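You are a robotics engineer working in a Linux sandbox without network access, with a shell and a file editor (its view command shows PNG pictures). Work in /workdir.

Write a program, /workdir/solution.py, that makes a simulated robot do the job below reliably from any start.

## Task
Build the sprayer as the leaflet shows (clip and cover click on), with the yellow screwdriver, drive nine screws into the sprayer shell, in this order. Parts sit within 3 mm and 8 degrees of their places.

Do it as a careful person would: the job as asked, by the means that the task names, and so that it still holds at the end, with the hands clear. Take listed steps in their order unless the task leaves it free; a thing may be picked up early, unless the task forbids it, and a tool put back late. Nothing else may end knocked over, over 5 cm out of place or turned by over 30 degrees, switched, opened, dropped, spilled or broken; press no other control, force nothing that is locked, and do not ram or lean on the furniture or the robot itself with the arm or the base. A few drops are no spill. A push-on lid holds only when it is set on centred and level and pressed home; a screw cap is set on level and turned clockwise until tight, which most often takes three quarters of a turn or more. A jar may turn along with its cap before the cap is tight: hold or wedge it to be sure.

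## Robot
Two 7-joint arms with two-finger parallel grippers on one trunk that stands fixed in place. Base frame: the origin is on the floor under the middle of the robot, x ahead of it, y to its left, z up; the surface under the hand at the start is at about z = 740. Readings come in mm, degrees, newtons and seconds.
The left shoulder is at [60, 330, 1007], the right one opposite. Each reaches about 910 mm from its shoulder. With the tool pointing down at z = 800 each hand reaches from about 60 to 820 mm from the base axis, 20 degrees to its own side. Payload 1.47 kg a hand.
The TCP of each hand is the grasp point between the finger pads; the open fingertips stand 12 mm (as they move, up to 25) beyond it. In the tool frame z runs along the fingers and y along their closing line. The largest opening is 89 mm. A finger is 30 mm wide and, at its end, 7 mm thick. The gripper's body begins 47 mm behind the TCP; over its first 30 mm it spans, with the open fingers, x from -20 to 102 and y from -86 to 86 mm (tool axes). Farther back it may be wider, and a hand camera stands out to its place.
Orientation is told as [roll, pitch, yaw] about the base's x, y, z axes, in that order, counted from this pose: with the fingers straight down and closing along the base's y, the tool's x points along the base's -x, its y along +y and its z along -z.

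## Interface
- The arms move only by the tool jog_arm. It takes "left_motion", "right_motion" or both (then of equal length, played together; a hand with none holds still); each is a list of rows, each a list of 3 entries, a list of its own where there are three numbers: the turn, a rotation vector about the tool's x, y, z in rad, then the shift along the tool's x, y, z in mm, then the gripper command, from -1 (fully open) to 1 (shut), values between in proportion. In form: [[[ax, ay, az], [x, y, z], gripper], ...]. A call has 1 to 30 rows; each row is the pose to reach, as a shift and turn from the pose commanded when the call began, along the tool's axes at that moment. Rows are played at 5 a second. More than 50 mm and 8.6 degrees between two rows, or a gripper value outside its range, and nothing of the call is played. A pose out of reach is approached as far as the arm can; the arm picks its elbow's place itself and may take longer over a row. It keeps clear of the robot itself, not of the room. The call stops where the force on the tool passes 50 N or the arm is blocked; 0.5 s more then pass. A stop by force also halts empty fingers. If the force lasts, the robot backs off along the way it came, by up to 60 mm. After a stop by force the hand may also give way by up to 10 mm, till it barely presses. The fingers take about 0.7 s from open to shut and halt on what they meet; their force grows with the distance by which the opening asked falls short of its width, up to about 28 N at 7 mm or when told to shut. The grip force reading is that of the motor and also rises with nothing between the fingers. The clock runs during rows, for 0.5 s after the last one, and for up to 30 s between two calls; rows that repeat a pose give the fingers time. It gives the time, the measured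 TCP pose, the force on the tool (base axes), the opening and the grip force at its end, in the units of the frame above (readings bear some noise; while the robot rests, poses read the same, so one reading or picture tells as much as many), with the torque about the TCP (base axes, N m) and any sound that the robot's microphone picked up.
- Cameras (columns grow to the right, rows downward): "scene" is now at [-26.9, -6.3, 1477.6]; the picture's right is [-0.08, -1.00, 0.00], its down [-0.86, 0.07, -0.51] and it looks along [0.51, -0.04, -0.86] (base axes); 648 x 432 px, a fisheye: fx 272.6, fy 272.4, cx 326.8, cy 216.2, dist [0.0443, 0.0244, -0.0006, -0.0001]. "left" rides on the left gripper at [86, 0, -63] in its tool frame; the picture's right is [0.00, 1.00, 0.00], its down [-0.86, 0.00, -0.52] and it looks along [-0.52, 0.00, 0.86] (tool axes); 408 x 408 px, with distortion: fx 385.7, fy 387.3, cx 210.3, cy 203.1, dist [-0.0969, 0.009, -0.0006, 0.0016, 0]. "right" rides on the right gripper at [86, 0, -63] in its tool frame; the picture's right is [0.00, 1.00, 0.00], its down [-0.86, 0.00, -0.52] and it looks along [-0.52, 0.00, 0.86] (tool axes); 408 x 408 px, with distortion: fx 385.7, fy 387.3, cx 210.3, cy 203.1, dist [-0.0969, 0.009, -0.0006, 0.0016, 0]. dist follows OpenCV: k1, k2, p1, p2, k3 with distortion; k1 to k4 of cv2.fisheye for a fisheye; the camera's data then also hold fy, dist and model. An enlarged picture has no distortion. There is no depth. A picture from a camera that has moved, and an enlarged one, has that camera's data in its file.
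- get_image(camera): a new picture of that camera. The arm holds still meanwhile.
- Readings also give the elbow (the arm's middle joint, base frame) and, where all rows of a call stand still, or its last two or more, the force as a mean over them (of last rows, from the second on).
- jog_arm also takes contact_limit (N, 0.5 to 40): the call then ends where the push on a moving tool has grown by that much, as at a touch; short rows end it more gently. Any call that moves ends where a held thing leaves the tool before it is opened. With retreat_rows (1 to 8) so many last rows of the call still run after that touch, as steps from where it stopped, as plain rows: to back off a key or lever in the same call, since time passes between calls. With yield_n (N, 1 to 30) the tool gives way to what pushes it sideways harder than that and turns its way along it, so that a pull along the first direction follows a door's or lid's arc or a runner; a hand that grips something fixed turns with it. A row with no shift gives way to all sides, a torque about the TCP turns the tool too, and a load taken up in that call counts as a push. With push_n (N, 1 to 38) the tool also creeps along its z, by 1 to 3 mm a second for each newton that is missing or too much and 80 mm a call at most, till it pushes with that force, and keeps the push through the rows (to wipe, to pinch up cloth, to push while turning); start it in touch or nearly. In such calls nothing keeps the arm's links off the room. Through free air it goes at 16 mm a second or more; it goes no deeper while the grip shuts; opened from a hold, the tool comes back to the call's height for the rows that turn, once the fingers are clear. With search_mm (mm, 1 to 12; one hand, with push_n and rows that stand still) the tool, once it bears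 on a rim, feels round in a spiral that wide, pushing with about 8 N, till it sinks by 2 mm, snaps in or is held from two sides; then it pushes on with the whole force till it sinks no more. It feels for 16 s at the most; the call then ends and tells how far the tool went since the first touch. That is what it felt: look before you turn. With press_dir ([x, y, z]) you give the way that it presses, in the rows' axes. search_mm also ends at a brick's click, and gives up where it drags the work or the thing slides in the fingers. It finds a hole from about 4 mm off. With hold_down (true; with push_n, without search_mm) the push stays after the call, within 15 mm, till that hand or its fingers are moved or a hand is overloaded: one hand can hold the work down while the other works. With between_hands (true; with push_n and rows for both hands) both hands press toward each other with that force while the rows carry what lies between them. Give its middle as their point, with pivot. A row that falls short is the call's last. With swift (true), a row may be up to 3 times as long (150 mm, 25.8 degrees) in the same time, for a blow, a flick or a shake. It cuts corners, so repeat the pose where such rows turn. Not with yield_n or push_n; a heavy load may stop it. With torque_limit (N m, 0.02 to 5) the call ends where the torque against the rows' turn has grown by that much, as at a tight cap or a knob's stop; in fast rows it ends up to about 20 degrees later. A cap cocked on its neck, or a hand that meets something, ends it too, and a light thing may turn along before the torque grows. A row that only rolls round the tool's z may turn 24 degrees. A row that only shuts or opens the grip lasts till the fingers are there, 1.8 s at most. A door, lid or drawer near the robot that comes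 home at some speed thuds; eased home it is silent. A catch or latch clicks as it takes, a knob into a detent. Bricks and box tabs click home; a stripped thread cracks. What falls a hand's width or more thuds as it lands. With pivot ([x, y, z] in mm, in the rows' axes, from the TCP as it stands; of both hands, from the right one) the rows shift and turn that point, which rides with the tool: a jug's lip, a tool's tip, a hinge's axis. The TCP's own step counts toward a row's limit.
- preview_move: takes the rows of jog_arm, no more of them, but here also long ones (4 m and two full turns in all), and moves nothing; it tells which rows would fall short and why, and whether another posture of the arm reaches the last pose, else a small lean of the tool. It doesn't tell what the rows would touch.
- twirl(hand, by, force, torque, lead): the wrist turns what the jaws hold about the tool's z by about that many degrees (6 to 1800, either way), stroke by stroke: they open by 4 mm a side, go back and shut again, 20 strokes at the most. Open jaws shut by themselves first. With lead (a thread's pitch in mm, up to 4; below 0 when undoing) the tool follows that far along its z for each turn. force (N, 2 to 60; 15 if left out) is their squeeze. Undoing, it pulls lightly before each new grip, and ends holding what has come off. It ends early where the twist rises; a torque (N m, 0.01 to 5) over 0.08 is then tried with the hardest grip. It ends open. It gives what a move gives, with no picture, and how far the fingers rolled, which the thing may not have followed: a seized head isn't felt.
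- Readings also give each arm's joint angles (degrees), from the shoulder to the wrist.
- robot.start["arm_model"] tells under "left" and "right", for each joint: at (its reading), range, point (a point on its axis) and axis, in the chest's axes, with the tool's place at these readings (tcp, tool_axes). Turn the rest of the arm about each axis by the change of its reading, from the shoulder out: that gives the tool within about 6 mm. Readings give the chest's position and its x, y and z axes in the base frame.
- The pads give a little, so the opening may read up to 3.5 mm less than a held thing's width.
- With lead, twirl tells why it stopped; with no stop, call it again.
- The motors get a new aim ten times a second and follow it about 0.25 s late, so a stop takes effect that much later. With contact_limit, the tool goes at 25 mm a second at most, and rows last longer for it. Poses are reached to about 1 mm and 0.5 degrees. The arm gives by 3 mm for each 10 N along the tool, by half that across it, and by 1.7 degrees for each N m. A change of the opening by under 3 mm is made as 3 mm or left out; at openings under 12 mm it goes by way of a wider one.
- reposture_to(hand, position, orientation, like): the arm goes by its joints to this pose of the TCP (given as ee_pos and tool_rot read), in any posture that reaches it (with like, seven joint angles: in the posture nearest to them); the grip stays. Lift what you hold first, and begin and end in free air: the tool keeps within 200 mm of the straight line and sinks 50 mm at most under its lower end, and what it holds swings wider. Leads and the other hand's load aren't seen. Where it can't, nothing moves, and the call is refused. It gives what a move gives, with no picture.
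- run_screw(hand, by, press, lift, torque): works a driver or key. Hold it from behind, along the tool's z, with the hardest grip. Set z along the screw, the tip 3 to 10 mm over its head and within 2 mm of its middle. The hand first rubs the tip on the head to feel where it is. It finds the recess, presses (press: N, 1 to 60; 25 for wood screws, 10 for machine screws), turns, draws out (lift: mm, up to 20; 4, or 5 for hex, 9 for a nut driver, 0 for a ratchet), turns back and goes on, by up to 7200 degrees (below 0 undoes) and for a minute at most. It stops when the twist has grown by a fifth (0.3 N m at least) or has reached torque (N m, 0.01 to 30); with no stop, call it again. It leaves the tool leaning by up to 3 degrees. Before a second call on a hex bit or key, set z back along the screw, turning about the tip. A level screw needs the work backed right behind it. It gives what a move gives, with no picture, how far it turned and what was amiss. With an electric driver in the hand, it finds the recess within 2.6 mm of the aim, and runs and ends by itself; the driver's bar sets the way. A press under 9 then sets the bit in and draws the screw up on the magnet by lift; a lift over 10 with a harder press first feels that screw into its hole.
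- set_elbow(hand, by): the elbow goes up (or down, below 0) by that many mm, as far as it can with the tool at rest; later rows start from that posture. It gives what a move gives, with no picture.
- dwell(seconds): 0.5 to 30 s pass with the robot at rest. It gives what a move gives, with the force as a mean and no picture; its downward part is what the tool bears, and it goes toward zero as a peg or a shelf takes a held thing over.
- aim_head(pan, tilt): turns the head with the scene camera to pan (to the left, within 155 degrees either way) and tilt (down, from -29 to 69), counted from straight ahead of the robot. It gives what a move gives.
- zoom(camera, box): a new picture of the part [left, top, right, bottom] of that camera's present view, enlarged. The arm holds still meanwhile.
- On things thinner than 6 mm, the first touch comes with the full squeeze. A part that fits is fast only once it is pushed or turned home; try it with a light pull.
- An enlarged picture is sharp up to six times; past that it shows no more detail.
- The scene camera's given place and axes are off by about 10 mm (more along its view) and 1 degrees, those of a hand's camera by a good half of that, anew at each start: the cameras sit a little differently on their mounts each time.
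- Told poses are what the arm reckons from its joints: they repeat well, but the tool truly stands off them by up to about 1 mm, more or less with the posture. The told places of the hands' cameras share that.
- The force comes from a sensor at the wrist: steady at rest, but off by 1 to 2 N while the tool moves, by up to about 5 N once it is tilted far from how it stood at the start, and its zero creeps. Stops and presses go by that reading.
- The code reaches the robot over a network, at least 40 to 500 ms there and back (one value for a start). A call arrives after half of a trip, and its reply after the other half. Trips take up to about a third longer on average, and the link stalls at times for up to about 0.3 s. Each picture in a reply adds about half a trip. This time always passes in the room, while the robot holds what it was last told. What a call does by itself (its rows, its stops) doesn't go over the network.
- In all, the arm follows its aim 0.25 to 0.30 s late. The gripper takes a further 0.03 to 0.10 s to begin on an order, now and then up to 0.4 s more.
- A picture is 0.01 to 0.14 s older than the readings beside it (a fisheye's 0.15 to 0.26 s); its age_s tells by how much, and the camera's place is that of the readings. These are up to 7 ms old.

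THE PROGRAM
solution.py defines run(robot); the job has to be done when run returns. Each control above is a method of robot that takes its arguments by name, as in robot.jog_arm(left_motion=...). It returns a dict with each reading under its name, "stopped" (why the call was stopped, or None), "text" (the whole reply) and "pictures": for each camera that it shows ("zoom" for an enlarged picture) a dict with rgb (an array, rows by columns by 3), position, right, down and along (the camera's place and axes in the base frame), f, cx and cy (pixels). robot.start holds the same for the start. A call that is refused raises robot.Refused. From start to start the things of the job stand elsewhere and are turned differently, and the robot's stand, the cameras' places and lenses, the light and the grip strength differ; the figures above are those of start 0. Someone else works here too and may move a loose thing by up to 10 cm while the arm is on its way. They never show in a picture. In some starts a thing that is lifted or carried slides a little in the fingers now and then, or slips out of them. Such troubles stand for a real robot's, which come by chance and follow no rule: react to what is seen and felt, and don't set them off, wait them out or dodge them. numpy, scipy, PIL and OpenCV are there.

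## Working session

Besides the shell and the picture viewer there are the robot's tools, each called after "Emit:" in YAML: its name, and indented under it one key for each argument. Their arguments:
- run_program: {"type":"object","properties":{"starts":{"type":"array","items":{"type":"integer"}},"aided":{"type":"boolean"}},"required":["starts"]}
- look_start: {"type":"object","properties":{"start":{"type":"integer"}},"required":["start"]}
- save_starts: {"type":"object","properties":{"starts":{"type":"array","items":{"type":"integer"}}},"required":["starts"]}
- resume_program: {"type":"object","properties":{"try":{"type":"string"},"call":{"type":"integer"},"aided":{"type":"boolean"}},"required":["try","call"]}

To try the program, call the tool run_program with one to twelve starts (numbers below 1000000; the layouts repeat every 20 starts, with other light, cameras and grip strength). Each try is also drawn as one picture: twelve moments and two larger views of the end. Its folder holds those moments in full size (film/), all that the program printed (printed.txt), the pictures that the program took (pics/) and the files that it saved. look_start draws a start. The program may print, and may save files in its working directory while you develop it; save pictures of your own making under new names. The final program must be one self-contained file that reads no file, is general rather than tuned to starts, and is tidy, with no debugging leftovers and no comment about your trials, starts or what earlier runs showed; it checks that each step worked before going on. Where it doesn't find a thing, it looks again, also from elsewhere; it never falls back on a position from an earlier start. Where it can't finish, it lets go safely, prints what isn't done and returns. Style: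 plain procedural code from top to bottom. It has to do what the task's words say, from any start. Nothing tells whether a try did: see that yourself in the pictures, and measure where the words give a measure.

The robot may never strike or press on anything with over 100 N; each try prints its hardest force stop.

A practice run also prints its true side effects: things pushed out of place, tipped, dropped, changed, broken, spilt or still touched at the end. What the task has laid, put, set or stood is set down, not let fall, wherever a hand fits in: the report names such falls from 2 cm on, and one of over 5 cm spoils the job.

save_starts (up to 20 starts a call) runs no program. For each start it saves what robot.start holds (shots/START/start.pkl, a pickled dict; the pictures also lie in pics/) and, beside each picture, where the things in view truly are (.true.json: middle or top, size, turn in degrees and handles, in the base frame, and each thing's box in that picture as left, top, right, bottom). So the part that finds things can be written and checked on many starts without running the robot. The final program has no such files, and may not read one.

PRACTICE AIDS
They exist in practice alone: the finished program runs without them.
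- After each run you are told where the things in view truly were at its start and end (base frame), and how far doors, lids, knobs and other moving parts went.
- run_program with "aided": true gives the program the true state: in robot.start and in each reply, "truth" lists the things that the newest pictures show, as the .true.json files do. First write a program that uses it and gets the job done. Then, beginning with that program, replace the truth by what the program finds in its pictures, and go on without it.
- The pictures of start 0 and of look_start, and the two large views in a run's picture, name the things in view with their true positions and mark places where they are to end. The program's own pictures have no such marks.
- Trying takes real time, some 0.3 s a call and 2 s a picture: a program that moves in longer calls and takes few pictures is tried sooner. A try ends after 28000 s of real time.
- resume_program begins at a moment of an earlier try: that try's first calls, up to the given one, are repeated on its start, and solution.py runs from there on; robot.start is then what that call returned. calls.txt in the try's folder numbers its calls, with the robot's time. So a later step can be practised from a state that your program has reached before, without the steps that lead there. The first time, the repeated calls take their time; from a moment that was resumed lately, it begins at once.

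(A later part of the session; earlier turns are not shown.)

```bash
cd /workdir; cat tools/final.py; cat tools/off.py; cat /tmp/k1.py
```

```text
"""Strips the development aids from src and writes the final file."""
import ast, glob, re, sys, builtins
src = "".join(open(f).read() for f in sorted(glob.glob('/workdir/src/[0-9]*.py')))
drop = re.compile(r'^\s*(say\(|if [^:]*: say\(|checkpoint\(|COUNT\[|KEYS\.|extra = \{k|if extra and KEYS|if reply\["stopped"\] and "as much|keep\(\{|views\[0\]\["fit"\]|view\["fit"\]|view\["mouth"\]|if CHAOS)')
tree = ast.parse(src); lines = src.split("\n"); gone = set()
for node in ast.walk(tree):
    if isinstance(node, ast.stmt) and drop.match(lines[node.lineno - 1]) and node.col_offset == len(lines[node.lineno - 1]) - len(lines[node.lineno - 1].lstrip()):
        gone |= set(range(node.lineno - 1, node.end_lineno))
src = "\n".join(l for i, l in enumerate(lines) if i not in gone)
while True:
    calls = [n for n in ast.walk(ast.parse(src)) if isinstance(n, ast.Call) and getattr(n.func, 'id', '') == 'keep']
    if not calls: break
    src = src.replace(ast.get_source_segment(src, calls[0]), ast.get_source_segment(src, calls[0].args[0]), 1)
for a, b in [("[view for view in look_at_bosses(hand, pose)]", "look_at_bosses(hand, pose)"),
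             ("for attempt, offset in enumerate(aims(hand, over_well(well, yaw, 15), 2)):", "for offset in aims(hand, over_well(well, yaw, 15), 2):"),
             ("    stop = move(hand, goal, step=step, contact_limit=limit)\n", "    move(hand, goal, step=step, contact_limit=limit)\n"),
             ("    except Trouble as trouble:\n        if state[hand][\"load\"] and holds_on", "    except Trouble:\n        if state[hand][\"load\"] and holds_on")]:
    assert a in src, a
    src = src.replace(a, b)
src = src.rstrip() + "\n"
tree = ast.parse(src)
top = {}
for n in tree.body:
    if isinstance(n, (ast.FunctionDef, ast.ClassDef)): top[n.name] = n
    elif isinstance(n, (ast.Import, ast.ImportFrom)): top.update({(a.asname or a.name): n for a in n.names})
    elif isinstance(n, ast.Assign): top.update({x.id: n for t in n.targets for x in ast.walk(t) if isinstance(x, ast.Name) and isinstance(x.ctx, ast.Store)})
used = {x.id for x in ast.walk(tree) if isinstance(x, ast.Name) and isinstance(x.ctx, ast.Load)}
print("unused globals:", [k for k in top if k not in used and k != 'run'])
for f in [n for n in tree.body if isinstance(n, ast.FunctionDef)]:
    stores = {x.id for x in ast.walk(f) if isinstance(x, ast.Name) and isinstance(x.ctx, ast.Store)} | {a.arg for x in ast.walk(f) if isinstance(x, ast.arguments) for a in x.args + [v for v in (x.vararg, x.kwarg) if v]}
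    stores |= {x.name for x in ast.walk(f) if isinstance(x, (ast.ExceptHandler, ast.FunctionDef)) and x.name and x is not f}
    loads = {x.id for x in ast.walk(f) if isinstance(x, ast.Name) and isinstance(x.ctx, ast.Load)}
    if stores - loads - {'_'}: print("unused in", f.name, stores - loads - {'_'})
    if loads - stores - set(top) - set(dir(builtins)): print("UNDEFINED in", f.name, loads - stores - set(top) - set(dir(builtins)))
    if stores & set(top): print("shadows in", f.name, stores & set(top))
print("long lines:", [i + 1 for i, l in enumerate(src.split("\n")) if len(l) > 140], "lines:", src.count("\n"))
open(sys.argv[1] if len(sys.argv) > 1 else '/workdir/solution.py', 'w').write(src)
exec(open('/workdir/tools/lib.py').read())
import time,os
def setup(run,cp): state.update(pickle.load(open(f'/workdir/runs/{run}/cp_{cp}.pkl','rb')), grasps={})
def log(run): return pickle.load(open(f'/workdir/runs/{run}/log.pkl','rb'))
def fake(hand,name,hold,T,w):
    j=postures(hand,T)[0][0]; rep=state['reply']=dict(state['reply'])
    rep[hand+'_ee_pos']=T[:3,3]-state[hand]['offset']; rep[hand+'_tool_rot']=Rotation.from_matrix((T@turn(Y,180))[:3,:3]).as_euler('xyz',degrees=True)
    rep[hand+'_joint angles']=j; rep[hand+'_elbow']=forward(hand,j[None])[3][0]; rep[hand+'_gripper_width']=w
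    state[hand].update(aim=T,load=name and {'name':name,'hold':hold,'width':w}); state['things'].pop(name,None); state['blocked']=[]
def sheet(ims,cols,path='/tmp/m.png',rgb=True):
    ims=list(ims)
    while len(ims)%cols: ims.append(ims[0]*0)
    out=np.vstack([np.hstack(ims[k:k+cols]) for k in range(0,len(ims),cols)])
    cv2.imwrite(path,out[:,:,::-1] if rgb else out)
import cv2,glob,numpy as np,sys
ims=[]
ds=sorted(sum([glob.glob('/workdir/runs/%s_start*'%r) for r in sys.argv[1:]],[]))
for d in ds:
    f=sorted(glob.glob(d+'/film/*.png'))
    if not f: continue
    im=cv2.imread(f[-1]); h,w=im.shape[:2]
    im=cv2.resize(im[int(h*.12):int(h*.68),int(w*.25):int(w*.85)],(260,162),interpolation=cv2.INTER_AREA)
    cv2.putText(im,d.split('/')[-1].replace('start',''),(2,14),0,0.5,(0,255,255),1,cv2.LINE_AA); ims.append(im)
while len(ims)%6: ims.append(ims[0]*0)
cv2.imwrite('/tmp/m.png',np.vstack([np.hstack(ims[k:k+6]) for k in range(0,len(ims),6)]))
```

```bash
cd /workdir; python /tmp/k1.py 041; awk '/===== cell/,/===== switch/' runs/041_start88/out.txt | cut -c1-260; ls runs/041_start88
```

```text
===== cell 626.8 78.02
inspect cell left 1.77 [519.32, 216.72, 757.69] [-77.77, 0.0, 0.46] moved [0.94, 0.53] ground [0.66, 0.46] 
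 plan cell left True 2.49 18 0.0 hold [0.0, 0.0, 23.37] [0.0, -0.0, -1.0] tool z [-0.0, -0.0, -1.0] goal [622.88, -76.18, 780.45] [0.0, -0.0, 1.0]
  hover 1.86 [-1.07, 0.02, 0.0] 0.0
    home [0.36, -0.05, 0.38] 0.14
   lower 5 False off [0.44, 0.05, -0.28] F [-0.3, -0.4, 0.2]
  width 18.0 18 27.7 [-0.3, -0.4, 0.2]
   glance cell moved 0.45 share 0.98 None [0.4, 0.28, -0.36] w 18.0
      > stopped in row 7 (left hand): the held thing left the tool; the commanded pose is now the measured one HEARD None
TROUBLE the left hand was stopped on its way: stopped in row 7 (left hand): the held thing left the tool; the commanded pose is now the measured one 651.4 
  let go: the cell has slipped out of the fingers
  spots cell scene [[559.51, 78.92, 754.03]] near [584.57, 33.11, 806.43]
inspect cell left 1.79 [560.13, 79.32, 755.95] [-84.37, 0.0, 0.38] moved [2.06, 84.37] ground [0.92, 0.38] 
 plan cell right True 2.21 18 0.0 hold [0.0, 0.0, 23.37] [0.0, -0.0, -1.0] tool z [-0.0, -0.0, -1.0] goal [622.88, -76.18, 780.45] [0.0, -0.0, 1.0]
reposture left [54.9, 49.9, -48.0, 71.8, 34.0, 85.2, -12.3] [25.48, 40.12, 0.39, 73.07, 1.1, 78.68, 5.42] [596.37, 65.42, 876.61]
   -> [25.3, 40.6, 0.6, 72.5, 0.8, 79.0, 5.4] (np.float64(0.9683800637651675), np.float64(0.21748620605539268))
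  hover -0.35 [-0.61, -0.21, 0.0] 0.0
TROUBLE the cell has moved 680.7 
   tumbled 0.99 against 0.79
inspect cell left 0.94 [598.16, 100.34, 755.63] [120.54, 0.0, 3.9] moved [43.46, 155.1] ground [0.0, 0.0] 
inspect cell left 1.66 [611.41, 107.61, 756.02] [-60.68, 0.0, -0.42] moved [15.11, 178.78] ground [0.99, 0.42] 
 plan cell left True 3.45 18 0.01 hold [0.0, 6.93, 24.06] [0.0, 0.09, -1.0] tool z [0.08, 0.04, -1.0] goal [622.88, -76.18, 780.45] [0.0, -0.0, 1.0]
  hover 1.8 [0.87, 0.16, 0.0] 0.0
    home [-0.48, -0.32, -0.93] 0.1
   lower 5 False off [-0.02, 0.22, -0.47] F [-0.3, -0.9, 0.2]
  width 18.0 18 27.8 [-0.3, -0.7, 0.4]
   glance cell moved 1.15 share 0.91 None [0.04, -0.39, -0.75] w 18.0
   glance cell moved 0.91 share 0.99 0.91 [0.08, 0.53, -0.13] w 18.0
    home [-0.16, -0.48, -0.37] 0.15
   lower 7 False off [0.26, 0.58, 3.17] F [-0.8, 1.7, 5.1]
   placed cell 0 0.17 [0.31, 0.62, 0.17]
   anchor left 1.26 [0.55, 0.0, 0.51]
   anchor left 2.66 [-0.26, 1.19, 0.28]
 seated cell left 1.64 [-0.17, 0.5, 0.0] [0.26, 0.0, 0.8]
CHECKPOINT switch 492 731.9
===== switch 731.9 94.38
calls.txt
cp_black.pkl
cp_cell.pkl
cp_clip.pkl
cp_cover.pkl
cp_filter.pkl
cp_green.pkl
cp_head.pkl
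cp_jet.pkl
cp_lamp.pkl
cp_motor.pkl
cp_red.pkl
cp_screws.pkl
cp_shell.pkl
cp_switch.pkl
film
film.png
log.pkl
out.txt
pics
printed.txt
solution.py
```

View /tmp/m.png

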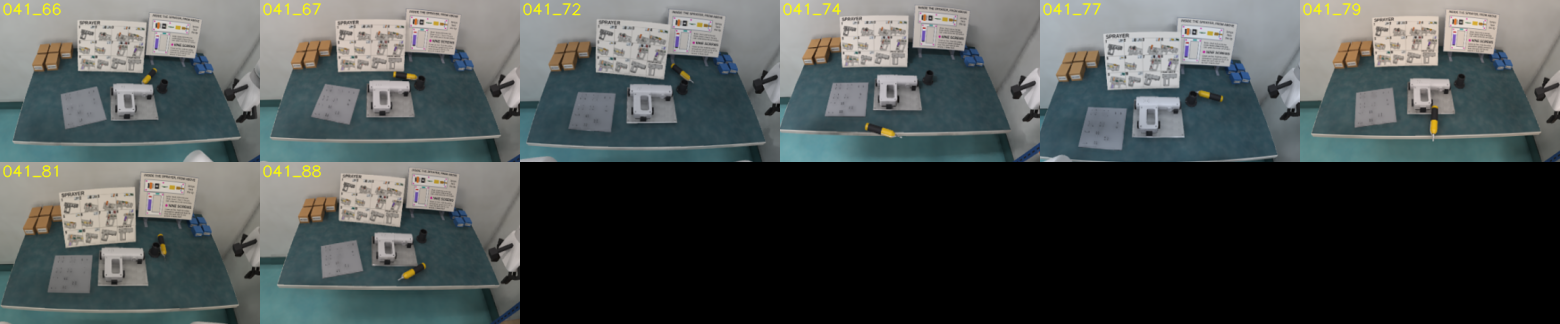

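```bash
cd /workdir; cat src/10_base.py src/12_solids.py src/15_models.py | cut -c1-200 | head -c 29500
```

```text
"""Builds the sprayer after its leaflet and drives the nine screws.

Poses are 4 x 4 matrices in the base frame, lengths are in mm and angles in degrees.
"""
import cv2
import numpy as np
from scipy.ndimage import maximum_filter1d
from scipy.optimize import least_squares
from scipy.spatial import ConvexHull, cKDTree
from scipy.spatial.transform import Rotation

HANDS = ("left", "right")
SIDE = {"left": 1, "right": -1}
X, Y, Z = np.eye(3)

state = {}


class Trouble(Exception):
    """A step did not work."""


class Missing(Trouble):
    """A whole search for a thing came to nothing."""


# ---------------------------------------------------------------- poses

def shift(*xyz):
    pose = np.eye(4)
    pose[:3, 3] = np.ravel(xyz)
    return pose


def turn(axis, degrees=None):
    """A turn about an axis, or by a rotation vector in radians where no angle is given."""
    vector = np.asarray(axis, float)
    if degrees is not None:
        vector = vector / np.linalg.norm(vector) * np.radians(degrees)
    pose = np.eye(4)
    pose[:3, :3] = cv2.Rodrigues(vector)[0]
    return pose


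def inverse(pose):
    out = np.eye(4)
    out[:3, :3] = pose[:3, :3].T
    out[:3, 3] = -pose[:3, :3].T @ pose[:3, 3]
    return out


def apply(pose, points):
    return np.asarray(points, float) @ pose[:3, :3].T + pose[:3, 3]


def rotation_vector(pose):
    return Rotation.from_matrix(pose[:3, :3]).as_rotvec()


def nudge(step):
    """The pose of a small step: a rotation vector, then a shift."""
    return shift(step[3:6]) @ turn(step[:3])


def gap(a, b):
    """Distance and angle between two poses."""
    step = inverse(a) @ b
    return np.linalg.norm(step[:3, 3]), np.degrees(np.linalg.norm(rotation_vector(step)))


def blend(a, b, share):
    """The pose that lies a share of the way from a to b."""
    first = rotation_vector(a)
    return shift((1 - share) * a[:3, 3] + share * b[:3, 3]) @ turn(first) @ turn(share * rotation_vector(turn(-first) @ b))


def heading(vector):
    return np.degrees(np.arctan2(vector[1], vector[0]))


def swing(a, b):
    """The shortest turn that takes direction a to direction b."""
    axis = np.cross(a, b)
    sine = np.linalg.norm(axis)
    return turn(axis / max(sine, 1e-9) * np.arctan2(sine, np.dot(a, b)))


def raised(pose, by):
    return shift(0, 0, by) @ pose


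def pointing_down(yaw, tilt=0.0):
    """A tool orientation; a positive tilt turns the hand's camera towards the vertical."""
    return turn(Z, yaw) @ turn(Y, 180 + tilt)


# ---------------------------------------------------------------- arm kinematics

def forward(hand, joints):
    """Tool places, tool axes, Jacobians and elbow places for rows of joint angles."""
    model = state["arm_model"][hand]
    axes = np.tile(np.eye(3), (len(joints), 1, 1))
    offset = np.zeros((len(joints), 3))
    lines, points = [], []
    for j in range(7):
        axis = np.array(model["axis"][j]) / np.linalg.norm(model["axis"][j])
        point = np.array(model["point"][j])
        lines.append(axes @ axis)
        points.append(axes @ point + offset)
        cross = np.cross(np.eye(3), axis)
        angle = np.radians(joints[:, j] - model["at"][j])[:, None, None]
        axes = axes @ (np.eye(3) + np.sin(angle) * cross + (1 - np.cos(angle)) * (cross @ cross))
        offset = points[-1] - axes @ point
    tcp = axes @ np.array(model["tcp"]) + offset
    lines, points = np.stack(lines, 2), np.stack(points, 2)
    jacobian = np.concatenate([np.cross(lines, tcp[:, :, None] - points, axis=1), 200 * lines], 1)
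    return tcp + state["chest"], axes @ np.array(model["tool_axes"]).T, jacobian, points[:, :, 3] + state["chest"]


def converge(hand, poses, joints, rounds):
    """Moves rows of joint angles towards the poses. The last joint is left to turn without end."""
    low, high = np.array(state["arm_model"][hand]["range"]).T + [[6], [-6]]
    low[3], low[6], high[6] = 38, -np.inf, np.inf
    for _ in range(rounds):
        tcp, axes, jacobian, _ = forward(hand, joints)
        twist = Rotation.from_matrix(poses[:, :3, :3] @ axes.transpose(0, 2, 1)).as_rotvec()
        error = np.hstack([poses[:, :3, 3] - tcp, 200 * twist])
        damped = jacobian @ jacobian.transpose(0, 2, 1) + 50 * np.eye(6)
        step = np.degrees(jacobian.transpose(0, 2, 1) @ np.linalg.solve(damped, error[:, :, None]))[:, :, 0]
        step /= np.maximum(1, np.abs(step).max(1, keepdims=True) / 25)
        joints = np.clip(joints + step, low, high)
    return joints, np.linalg.norm(error, axis=1)


def postures(hand, poses):
    """Elbow-up joint angles for each pose, and how easy it is (below 0: out of reach)."""
    poses = np.array(poses).reshape(-1, 4, 4)
    wrist = poses[:, :3, 3] - 250 * poses[:, :3, 2] - state["arm_model"][hand]["point"][0]
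    joints = np.tile([0.0, 25, 0, 95, 0, 60, 0], (len(poses), 1))
    joints[:, 0] = state["arm_model"][hand]["axis"][0][2] * heading(wrist.T)
    _, axes, jacobian, _ = forward(hand, joints)
    across = np.cross(axes[:, :, 1], poses[:, :3, 1])
    joints[:, 6] = np.degrees(np.arctan2((across * jacobian[:, 3:, 6]).sum(1) / 200,
                                         (axes[:, :, 1] * poses[:, :3, 1]).sum(1)))
    joints, error = converge(hand, poses, joints, 14)
    joints[:, 6] = (joints[:, 6] + 180) % 360 - 180
    ease = np.min([(joints[:, 3] - 40) / 25, (165 - joints[:, 3]) / 20, (168 - np.abs(joints[:, 6])) / 20,
                   (joints[:, 5] - 15) / 20, (165 - joints[:, 5]) / 20, (110 - np.abs(joints[:, 4])) / 40,
                   np.ones(len(poses))], axis=0)
    return joints, np.where(error < 1, ease, -9)


# ---------------------------------------------------------------- moving the hands

def call(control, **arguments):
    reply = getattr(state["robot"], control)(**arguments)
    COUNT[0] += 1
    if "t" in reply:
        state["reply"] = reply
        state["heard"] += str(reply.get("heard", ""))
        if reply["stopped"] and "as much as was asked" not in reply["stopped"] or "heard" in reply: say("      >", str(reply["stopped"])[:150], "HEARD", reply.get("heard"))
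        extra = {k for k in reply if not k.startswith("stopped") and "mean force" not in k and "joints allow" not in k and k != "heard"} - KEYS
        if extra and KEYS: say("   NEW KEYS", [(k, reply[k]) for k in extra])
        KEYS.update(extra)
    return reply


def reading(hand, name):
    return np.array(state["reply"][f"{hand}_{name}"], float)


def tool(hand):
    """The measured pose of a hand."""
    roll, pitch, yaw = reading(hand, "tool_rot")
    return shift(reading(hand, "ee_pos") + state[hand]["offset"]) @ turn(Z, yaw) @ turn(Y, pitch) @ turn(X, roll) @ turn(Y, 180)


def rows_of(hand, poses):
    steps = [inverse(state[hand]["aim"]) @ pose for pose in poses]
    return {f"{hand}_motion": [[rotation_vector(step).tolist(), step[:3, 3].tolist(), state[hand]["grip"]] for step in steps]}


def play(hand, poses, **options):
    """Plays the poses as rows and keeps track of the commanded pose. Returns why it stopped, or None."""
    arm = state[hand]
    for first in range(0, len(poses), 20):
        way = [arm["aim"], *poses[first:first + 20]]
        stop = call("jog_arm", **rows_of(hand, way[1:]), **options)["stopped"]
        distance, angle = gap(way[-1], tool(hand))
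        if "push_n" in options:
            arm["aim"] = tool(hand)
        elif stop:
            arm["aim"] = blend(nearest_on_way(way, tool(hand)), tool(hand), 0)
        elif options or max(gap(way[0], way[-1])) < 0.01:
            arm["aim"] = blend(way[-1], tool(hand), 0)
        elif distance > 6 or angle > 3:
            say("short", distance, angle, first, len(poses))
            arm["aim"], stop = tool(hand), "fell short"
        else:
            arm["aim"] = blend(way[-1], tool(hand), np.interp(distance, [1, 2.5], [0.25, 0.9]))
        if stop:
            return stop
    return None


def nearest_on_way(way, pose):
    fine = [p for a, b in zip(way, way[1:]) for p in between(a, b, 0.25, 0.25)]
    return min(fine, key=lambda p: np.linalg.norm(p[:3, 3] - pose[:3, 3]) + np.abs(p - pose)[:3, :3].sum() * 20)


def between(a, b, step=45.0, angle=8.0, extra_twist=0.0):
    """Poses on the straight way from a to b, ending with b."""
    lean = swing(a[:3, 2], b[:3, 2])
    twist = heading((inverse(lean @ a) @ b)[:3, 0]) + extra_twist
    lean, way = rotation_vector(lean), b[:3, 3] - a[:3, 3]
    degrees = np.hypot(np.degrees(np.linalg.norm(lean)), twist)
    count = int(np.ceil(max(np.linalg.norm(way) / step, degrees / angle, 1)))
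    poses = []
    for part in np.arange(1, count + 1) / count:
        pose = turn(lean * part) @ a @ turn(Z, twist * part)
        pose[:3, 3] = a[:3, 3] + way * part
        poses.append(pose)
    return poses


def through(poses, step=45.0):
    return [pose for a, b in zip(poses, poses[1:]) for pose in between(a, b, step)]


def move(hand, goal, step=45.0, **options):
    return play(hand, between(state[hand]["aim"], goal, step), **options)


def home_in(hand, goal):
    """A short move that is repeated while the arm stands well off its goal."""
    for _ in range(3):
        if move(hand, goal):
            raise Trouble(f"the {hand} hand was stopped on its way")
        say("    home", goal[:3, 3] - tool(hand)[:3, 3], gap(goal, tool(hand))[1])
        if gap(goal, tool(hand))[0] < 1.3:
            return


def set_opening(hand, width):
    """Opens or shuts the fingers and returns the opening that they reach."""
    grip = float(np.clip(1 - width / 44.4, -1, 1))
    if grip != state[hand]["grip"]:
        state[hand]["grip"] = grip
        play(hand, [state[hand]["aim"]])
    return float(reading(hand, "gripper_width"))


def follow(hand, poses):
    """The joint angles that the arm would end with after the poses, or None where it would get stuck."""
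    joints = reading(hand, "joint angles")[None]
    for pose in poses:
        joints, error = converge(hand, pose[None], joints, 3)
        if error[0] > 8 or abs(joints[0, 6]) > 178:
            return None
    return joints[0]


def ground_tracks(hand, goal, extra_twist):
    """Finely spaced poses from the hand to the goal: straight, or drawn back towards the robot round something tall. The best first."""
    start, step, tracks = state[hand]["aim"], 8 if state[hand]["load"] else 11, []
    for back in (0, 80, 160, 240):
        first, last = (shift(min(0, max(start[0, 3], goal[0, 3]) - back - pose[0, 3]), 0, 0) @ pose for pose in (start, goal))
        line = [start] + between(start, first, step) + between(first, last, step, 1.95, extra_twist) + between(last, goal, step)
        climbing = np.maximum(0, -90 - room_for(hand, line, 30)).sum()
        tracks.append((-back - climbing / 10, line))
        if not climbing:
            break
    if len(tracks) > 1: say("   tracks", np.array([c for c, _ in tracks]))
    return [line for _, line in ranked(tracks)]


def way_to(hand, goal):
    """Rows that take the hand to the goal, no higher than what stands between requires; None where the arm could not follow."""
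    start, wanted = state[hand]["aim"], postures(hand, goal)[0][0]
    for extra_twist in (0, 360, -360):
        for line in ground_tracks(hand, goal, extra_twist):
            lifts = maximum_filter1d(np.maximum(0, 10 - room_for(hand, line)), 15)
            knots = [raised(line[k], lifts[k]) for k in [*range(0, len(line) - 2, 4), -1]]
            way = through([start] * int(lifts[0] > 0) + knots + [goal] * int(lifts[-1] > 0))
            end = follow(hand, way)
            if end is not None and abs(end[6] - wanted[6]) < 120:
                return way
    return None


def clear_way_to(hand, goal):
    """Such rows, if the robot's own preview finds that they keep clear of the other arm too."""
    way = way_to(hand, goal)
    if way is not None and "fall short" not in call("preview_move", **rows_of(hand, way[::-(len(way) // 30 + 1)][::-1]))["text"]:
        return way
    return None


def reposture(hand, pose):
    """Takes the arm by its joints to a pose in free air, with the elbow up. Returns whether it went."""
    say("reposture", hand, reading(hand, "joint angles"), postures(hand, pose)[0][0], pose[:3, 3])
    angles = Rotation.from_matrix((pose @ turn(Y, 180))[:3, :3]).as_euler("xyz", degrees=True)
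    try:
        call("reposture_to", hand=hand, position=(pose[:3, 3] - state[hand]["offset"]).tolist(), orientation=angles.tolist(),
             like=postures(hand, pose)[0][0].tolist())
    except state["robot"].Refused:
        say("  refused")
        return False
    say("   ->", reading(hand, "joint angles"), gap(pose, tool(hand)))
    state[hand]["aim"] = pose if max(gap(pose, tool(hand))) < 3 else tool(hand)
    return True


def rise(hand, room):
    """Goes straight up until the hand has so much room below it."""
    for by in range(0, 200, 20):
        if room_for(hand, [raised(state[hand]["aim"], by)])[0] > room:
            break
    if by:
        move(hand, raised(state[hand]["aim"], by))


def travel(hand, goal):
    """Takes the hand to the goal, directly or else by way of a fresh posture."""
    if max(gap(state[hand]["aim"], goal)) < 1.5:
        return
    twisted = int(abs(reading(hand, "joint angles")[2]) > 45 and not state[hand]["load"])
    for detour in ("none", "on the spot", (450, 260, 940), (500, 330, 960), (330, 380, 1020))[twisted:]:
        if detour == "on the spot":
            rise(hand, 70)
            reposture(hand, state[hand]["aim"])
        elif detour != "none":
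            say("via", detour, bool(state[hand]["load"]))
            back, turned = (shift(np.multiply(detour, [1, SIDE[hand], 1]) - pose[:3, 3]) @ pose for pose in (state[hand]["aim"], goal))
            rise(hand, 70)
            play(hand, way_to(hand, back) or between(state[hand]["aim"], back))
            reposture(hand, turned)
        way = way_to(hand, goal)
        stop = "fell short" if way is None else play(hand, way)
        if stop is None:
            return
        if stop != "fell short":
            raise Trouble(f"the {hand} hand was stopped on its way: {stop}")
    raise Trouble(f"the {hand} arm cannot get there")


def parking(hand):
    return shift(300, 500 * SIDE[hand], 1050) @ pointing_down(90 * SIDE[hand])


def park(hand):
    travel(hand, parking(hand))


def other(hand):
    return HANDS[hand == "left"]


# ---------------------------------------------------------------- cameras

def told_pose(picture):
    left, _, right = np.linalg.svd(np.array([picture["right"], picture["down"], picture["along"]]).T)
    pose = shift(picture["position"])
    pose[:3, :3] = left @ right
    return pose


def camera_pose(camera):
    if camera == "scene":
        return state["scene"]["told"] @ state["scene"]["error"]
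    return tool(camera) @ state[camera]["mount"] @ state[camera]["error"]


def pixel_in_frame(camera, point):
    """Where a point lies in a camera's plain picture, and the pixels per mm there."""
    lens = state[camera]["lens"]
    local = apply(inverse(camera_pose(camera)), point)
    radius = np.hypot(*local[:2]) / max(local[2], 1e-6)
    if lens["model"] == "fisheye":
        angle = np.arctan(radius)
        bent = angle * (1 + lens["dist"][0] * angle ** 2 + lens["dist"][1] * angle ** 4)
    else:
        bent = radius * (1 + lens["dist"][0] * min(radius, 1) ** 2)
    pixel = [lens["cx"], lens["cy"]] + lens["f"] * bent * local[:2] / max(np.hypot(*local[:2]), 1e-6)
    return pixel, lens["f"] / np.linalg.norm(local)


def look(camera, point, field):
    """An enlarged picture about a point, some field mm wide."""
    pixel, scale = pixel_in_frame(camera, point)
    size = np.array(state[camera]["lens"]["rgb"].shape[1::-1])
    half = min(scale * field, size[1]) / 2
    middle = np.clip(pixel, half, size - half)
    picture = call("zoom", camera=camera, box=[*(middle - half).tolist(), *(middle + half).tolist()])["pictures"]["zoom"]
    told = shift(state[camera]["offset"]) @ told_pose(picture)
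    rgb = np.clip(np.asarray(picture["rgb"]) * state[camera]["gains"], 0, 255).astype(np.uint8)
    return {"camera": camera, "rgb": rgb, "told": told, "pose": told @ state[camera]["error"],
            "f": picture["f"], "middle": np.array([picture["cx"], picture["cy"]]),
            "hands": {h: (tool(h), float(reading(h, "gripper_width"))) for h in HANDS}}


def project(view, points):
    local = apply(inverse(view["pose"]), points)
    return view["middle"] + view["f"] * local[..., :2] / local[..., 2:]


def in_sight(view, points):
    pixels = project(view, points)
    return (apply(inverse(view["pose"]), points)[..., 2] > 50) & ((pixels > 0) & (pixels < view["rgb"].shape[1::-1])).all(-1)


def on_level(view, pixels, height):
    """The points at a given height that are seen at the pixels."""
    flat = (np.asarray(pixels, float) - view["middle"]) / view["f"]
    rays = np.concatenate([flat, np.ones_like(flat[..., :1])], -1) @ view["pose"][:3, :3].T
    eye = view["pose"][:3, 3]
    return eye + rays * (height - eye[2]) / rays[..., 2:]


def scale_at(view, point):
    return view["f"] / apply(inverse(view["pose"]), point)[2]


def viewpoint(hand, point, distance, yaw, tilt):
    """The tool pose that puts the point in the middle of the hand's picture."""
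    return shift(point) @ pointing_down(yaw, tilt) @ shift(
        -apply(state[hand]["mount"], [0, 0, distance]))


def begin(robot):
    start = robot.start
    state.clear()
    state.update(robot=robot, reply=start, arm_model=start["arm_model"], chest=np.array(start["chest position"]),
                 things={}, done=[], grasps={}, lost={}, blocked=[], heard="", cradled=set(CRADLES),
                 tall=np.full((450, 800), TABLE, np.float32))
    for camera in ("scene",) + HANDS:
        state[camera] = {"lens": start["pictures"][camera], "error": np.eye(4), "offset": np.zeros(3), "gains": np.ones(3)}
    for hand in HANDS:
        state[hand].update(mount=inverse(tool(hand)) @ told_pose(start["pictures"][hand]), aim=tool(hand), grip=-1.0, load=None)
        park(hand)
    call("aim_head", pan=0, tilt=55)
    state["scene"]["told"] = told_pose(call("get_image", camera="scene")["pictures"]["scene"])


# ---------------------------------------------------------------- convex solids

def solid(colour, corners):
    """A convex piece: its corners, its planes, and points along its edges with the two faces that meet there."""
    corners = np.array(corners, float)
    hull = ConvexHull(corners)
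    rim = []
    for face, (ends, adjacent) in enumerate(zip(hull.simplices, hull.neighbors)):
        for k, neighbour in enumerate(adjacent):
            first, second = hull.equations[[face, neighbour], :3]
            if face < neighbour and first @ second < 0.9999:
                a, b = corners[np.delete(ends, k)]
                length = np.linalg.norm(b - a)
                count = int(round(length / 1.5))
                rim += [[a + (b - a) * (j + 0.5) / count, (b - a) / length, first, second] for j in range(count)]
    return {"colour": colour, "corners": corners[hull.vertices], "rim": np.array(rim).reshape(-1, 4, 3),
            "planes": np.unique(hull.equations.round(4), axis=0)}


def block(colour, xs, ys, zs, bevel=0.0):
    signs = np.array([[a, b, c] for a in (-1, 1) for b in (-1, 1) for c in (-1, 1)])
    low, high = np.sort([xs, ys, zs]).T
    return solid(colour, np.vstack([(low + high) / 2 + signs * ((high - low) / 2 - bevel * (1 - axis)) for axis in np.eye(3)]))


def lathe(colour, profile, pose=np.eye(4)):
    """A round piece about the x axis, from pairs of place and radius."""
    angles = np.linspace(0, 2 * np.pi, 32 if max(r for _, r in profile) > 5 else 12, endpoint=False)
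    return solid(colour, apply(pose, [[x, r * np.cos(a), r * np.sin(a)] for x, r in profile for a in angles]))


def arch(colour, xs, middle, half_width, floor, height):
    """A vault along x with full shoulders."""
    angles = np.linspace(0.01, np.pi - 0.01, 21)
    across, up = np.sign(np.cos(angles)) * np.abs(np.cos(angles)) ** 0.6, np.sin(angles) ** 0.6
    return solid(colour, [[x, middle + half_width * a, floor + height * b] for x in xs for a, b in [(1, 0), (-1, 0), *zip(across, up)]])


def ribs(rows, pose, floor, colour="light"):
    """Blocks on a floor, from rows of x from, x to, y from, y to, top."""
    return [solid(colour, apply(pose, [[x, y, z] for x in row[:2] for y in row[2:4] for z in (floor, row[4])])) for row in rows]


def posts(x, inner, outer, top):
    """Rows for the four posts of a cradle."""
    return [(a * x - 1.5, a * x + 1.5, b * inner, b * outer, top) for a in (-1, 1) for b in (-1, 1)]


def corners_of(pieces):
    return np.vstack([piece["corners"] for piece in pieces])


def cast(bodies, eye, rays):
    """Where rays from the eye first meet one of the (pieces, pose) bodies: multiple of the ray, colour, normal.

    Only the first body keeps its colours.
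    """
    depth, colour, normal = np.full(len(rays), np.inf), np.full(len(rays), "", "U8"), np.zeros((len(rays), 3))
    for index, (pieces, pose) in enumerate(bodies):
        origin, local = apply(inverse(pose), eye), rays @ pose[:3, :3]
        for piece in pieces:
            planes = piece["planes"]
            facing = local @ planes[:, :3].T + 1e-12
            reach = -(planes[:, :3] @ origin + planes[:, 3]) / facing
            entry = np.where(facing < 0, reach, -np.inf)
            near = entry.max(1)
            hit = (near < np.where(facing > 0, reach, np.inf).min(1)) & (near < depth) & (near > 0)
            depth[hit], colour[hit] = near[hit], "other" if index else piece["colour"]
            normal[hit] = planes[entry[hit].argmax(1), :3] @ pose[:3, :3].T
    return depth, colour, normal


# ---------------------------------------------------------------- the sprayer
# Each part's axes are those of the shell once it is in: x towards the tip, y away from the grip, z up.

TABLE = 740.0
SHELL_MIDDLE = 31.65
NOSE = 91.0
LEAFLET = (420, 193, 265)
BOSSES = np.array([[-100, 81.5, 17.4], [-100, 38.5, 17.4], [-12, 79.5, 20.4], [98, 80.5, 17.6], [98, 39.5, 17.6],
                   [-83, 20, 16.2], [-9, 20, 16.2], [-83, -81, 16.2], [-13, -81, 16.2]])
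BOSS_GROUPS = [[0, 1, 5], [2, 6], [3, 4], [7, 8]]

ACROSS = turn(Z, 90)
SHAPES = {
    "motor": [lathe("black", [(-15.5, 11.4), (-14.9, 12), (-8.9, 12)]), lathe("steel", [(-8.9, 12), (14.1, 12), (15, 11.1)]),
              lathe("brass", [(16, 2.8), (17, 2.8)]), lathe("brass", [(17, 1), (20.2, 1)])],
    "head": [block("black", (-14, 7), (-13, 13), (-13, 13), 1.5), block("light", (7, 14), (-13, 13), (-13, 13), 1.4),
             solid("light", [[x, y, z] for x, y in ((-3.4, 6.4), (-3.4, -6.4), (4, 0)) for z in (12, 13.1)]),
             block("light", (-10.2, -3.4), (-2.2, 2.2), (12, 13.1))],
    "clip": [block("orange", (-6, 6), (-16, 16), (6, 8.5), 0.6)]
            + [solid("orange", [[x, side * y, z] for x in (-6, 6)
                                for y, z in ((12.6, 6), (15.8, 6), (15.8, -8.4), (13.6, -8.4), (12.6, -7))]) for side in (-1, 1)],
    "filter": [lathe("yellow", [(-15, 9.3), (-14.3, 9.9), (14.3, 9.9), (15, 9.3)]), lathe("light", [(-18, 2), (18, 2)])],
    "green": [block("green", (-17, 17), (-0.8, 0.8), (-15, 15)), block("light", (4, 10), (-5, -0.8), (-11, -4), 0.3),
              block("black", (-8, 2), (-2.5, -0.8), (-9, -1))]
             + [block("brass", (x - 1.5, x + 1.5), (-0.9, -0.7), (8, 13)) for x in np.linspace(-12.5, 12.5, 6)],
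    "jet": [lathe("brass", [(-11, 6.2), (-10.2, 7), (10.2, 7), (11, 6.2)]), lathe("brass", [(11, 3.1), (30.3, 3.1), (33, 1.8)])],
    "lamp": [block("blue", (-0.8, 0.8), (-16, 16), (1.5, 13))]
            + [block("blue", (-0.8, 0.8), (4.4 * side, 16 * side), (-13, 1.5)) for side in (-1, 1)]
            + [block("light", (0.8, 1.8), (y * side - 2, y * side + 2), (z - 2, z + 2))
               for y, z in ((4, 8), (9.5, 2), (8.5, -6)) for side in (-1, 1)],
    "black": [block("black", (-8, 8), (-2.25, 2.25), (-14, 13.7), 0.6), block("light", (-2.8, 2.8), (-2.5, 2.5), (-2.2, 14))],
    "red": [block("red", (-8, 8), (-2.25, 2.25), (-14, 13.7), 0.6), block("light", (-2.8, 2.8), (-2.5, 2.5), (-2.2, 14))],
    "cell": [lathe("purple", [(-32.3, 8), (-31.3, 9), (22.7, 9)], ACROSS), lathe("light", [(22.7, 9), (31.3, 9), (32.3, 8)], ACROSS)],
    "switch": [block("teal", (-10, 10), (-3.2, 3.2), (-10.5, 8.8), 0.4), block("light", (-3, 3), (-1.6, 1.6), (8.8, 10.6), 0.3)],
    "driver": [lathe("yellow", [(-91, 14), (-88, 17), (-77, 17)]), lathe("black", [(-77, 17), (-9, 17)]),
               lathe("yellow", [(-9, 17), (41, 17), (55, 8)]), lathe("light", [(55, 5.5), (60, 5.5), (65, 2)]),
               lathe("light", [(65, 1.9), (91, 1.9)])],
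    "holder": [lathe("black", [(-35, 34), (-29, 34)], turn(Y, -90)), lathe("black", [(-29, 22), (35, 22)], turn(Y, -90))],
    "cover": [arch("light", (-111, -94), 60, 30, -13.5, 24), arch("light", (-94, 2), 60, 32.5, -13.5, 27),
              arch("light", (2, 111), 60, 30, -13.5, 24), block("light", (-92, -56), (-80, 32), (-13.5, 6.5)),
              block("light", (-17, -2), (-80, 32), (-13.5, 6.5)), block("light", (-56, -17), (12, 32), (-13.5, 6.5)),
              solid("light", [[-47 + side * x, y, z] for side in (-1, 1) for z in (-13.5, 6.5)
                              for x, y in ((45, -72), (45, -80), (43.5, -86), (39, -90.5), (33, -92))])],
}
WELLS = np.column_stack([BOSSES[:, :2], [7.5, 7.5, 10.5, 7.5, 7.5, 6.5, 6.5, 6.5, 6.5]])

# The cover has next to no play towards the shell's nose piece, so it is set on a little to the rear.
COVER_LEAD_IN = (-0.6, 0, 0)
WELL_DEPTH = 8.0
WELL_ORDER = [6, 8, 7, 5, 1, 0, 2, 3, 4]
PRESS_POINTS = {"clip": [(0, 0, 8.5)] * 3, "cover": [(-20, 60, 13.5), (-40, 24, 6.5), (20, 60, 10.5)]}

# Where each part sits in the shell, in the order of the leaflet, and where it waits on the parts board.
SEATS = {"motor": (-76.5, 60, 7), "head": (-41.1, 60, 7), "clip": (-76.5, 60, 12.5), "filter": (38.9, 60, 7),
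         "green": (-2.2, 60, 5.7), "jet": (72.9, 60, 7), "lamp": (90.4, 60, 9.5), "black": (-75.2, -65.8, 5.4),
         "red": (-75.2, 5.9, 5.4), "cell": (-75.2, -30, 8.8), "switch": (-37.2, 21.4, 8.8), "cover": (0, 0, 19.5)}
UNLATCHED = [name for name in SEATS if name not in ("motor", "clip", "cover")]
CRADLES = {"motor": (-68, 78, 14), "filter": (-68, 11, 12), "green": (68, 78, 17), "jet": (-8, 11, 9), "lamp": (72, 11, 15),
           "red": (-22, -37, 16), "black": (-22, -87, 16), "cell": (-78, -63.5, 11)}

SHAPES["board"] = [block("light", (-110, 110), (-112.5, 112.5), (-6, 0))] + [
    piece for pose, rows in (
        (shift(-68, 78, 0), posts(12.8, 12.2, 14.5, 12)), (shift(0, 78, 0), posts(11.2, 13.2, 15.6, 11)),
        (shift(68, 78, 0), posts(14.2, 1, 3, 11)), (shift(-68, 11, 0), posts(12.3, 10.2, 12.7, 11)),
        (shift(-8, 11, 0), posts(8.3, 7.2, 9.7, 8.5)), (shift(72, 11, 0) @ ACROSS, posts(13.3, 1, 3, 11)),
        (shift(-22, -37, 0), posts(5, 2.6, 4.5, 11)), (shift(-22, -87, 0), posts(5, 2.6, 4.5, 11)),
        (shift(-78, -63.5, 0) @ ACROSS, posts(29.8, 9.2, 11.8, 10.5)), (shift(28, -60, 0), posts(7, 3.3, 5.3, 11)))
    for piece in ribs(rows, pose, 0)]
SHAPES["shell"] = ribs([
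    (-111, 111, 34, 86, -4), (-111, 111, 84, 92.5, 6), (-111, 111, 27, 36, 6), (-111, -106, 29, 91, 6), (106, 111, 29, 91, 6),
    (111, 118, 36, 84, 16), (45, 75, 17, 34, 20), (-93, -2, -91, 30, -4), (-93, -89.5, -91, 30, 6), (-5.5, -2, -91, 30, 6),
    (-93, -2, -91, -87.5, 6), (-60.5, -56.5, -72, 14, 6), (-18, -14, -72, 14, 6), (-58, -16, 12, 16.5, 6), (-58, -16, -74, -70, 6),
    (-43.5, -37, 84, 87, 11), (46.5, 53, 84, 87, 11), (21.5, 28, 33, 36, 11), (-90, -87, -76.5, -70, 11),
    (-49, -42, -88, -85, 11), (-8.5, -5, -32, -25, 11),
    (-94.3, -92, 54, 66, 4), (-61, -55, 54, 66, 4), (-27, -15, 54, 66, 5), (10.5, 24, 54, 66, 5), (54, 62, 54, 66, 4),
    (84, 86.2, 54, 66, 3), (-85, -68, 73, 77, 5), (-85, -68, 43, 47, 5), (87.5, 93.4, 71.9, 78.2, 9), (87.5, 93.4, 41.8, 48.1, 9),
    (-85.5, -65, 1.5, 10.2, 5), (-85.5, -65, -70.2, -61.5, 5), (-49.5, -25, 16, 27, 6)], np.eye(4), -20) + [
    piece for pose, rows in (
        (shift(-76.5, 60, 0), posts(12.8, 12.2, 14.8, 6) + posts(7, 12.9, 17, 9)), (shift(-41.1, 60, 0), posts(11.2, 13.2, 15.8, 3)),
        (shift(38.9, 60, 0), posts(12.3, 10.2, 12.8, 6)), (shift(72.9, 60, 0), posts(8.3, 7.2, 9.8, 7)),
        (shift(-75.2, -30, 0) @ ACROSS, posts(29.8, 9.2, 12, 9)))
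    for piece in ribs(rows, pose, -20)] + [
    lathe("light", [(-20, 2.7), (z + 0.5, 2.7)], shift(x, y, 0) @ turn(Y, -90)) for x, y, z in BOSSES]
STOPS = ribs([(*row, 5.2) for row in (
    (-121, -111.3, 45.2, 74.8), (113.2, 122.8, 45.5, 75), (-69.7, -40.2, 93.1, 102.9), (60.4, 90.1, 92.3, 101.9),
    (82.4, 105, 18.6, 28.9), (-103, -93.5, -64.7, -40.2), (-1.6, 8.5, -64.7, -40.2), (-59.5, -30.1, -102, -92.3))],
    np.eye(4), -25.5, "black")
SHAPES["nest"] = ribs([(-127.4, 127.8, -107.4, 110, -25.5)], np.eye(4), -SHELL_MIDDLE) + STOPS + ribs(
    [(-84.7, -75.2, 48.3, 71.7, -20.2), (85.3, 94.8, 48.4, 71.9, -20.2), (-84.6, -9.8, -87.7, -76.2, -14.5)], np.eye(4), -25.5, "black")

# The two halves of the housing are recognised by their screw holes.
MARKS = {"shell": BOSSES, "cover": WELLS}
HOLE_RADII = {"shell": 1.0, "cover": 3.2}

# Along which of its axes the fingers may close on a thing, and how wide it is there.
GRIPS = {"motor": [(X, 30.5), (Y, 24)], "head": [(Y, 26), (X, 28), (Z, 26)], "clip": [(X, 12), (Y, 31.6)],
         "filter": [(X, 30), (Y, 19.8)], "gre
```

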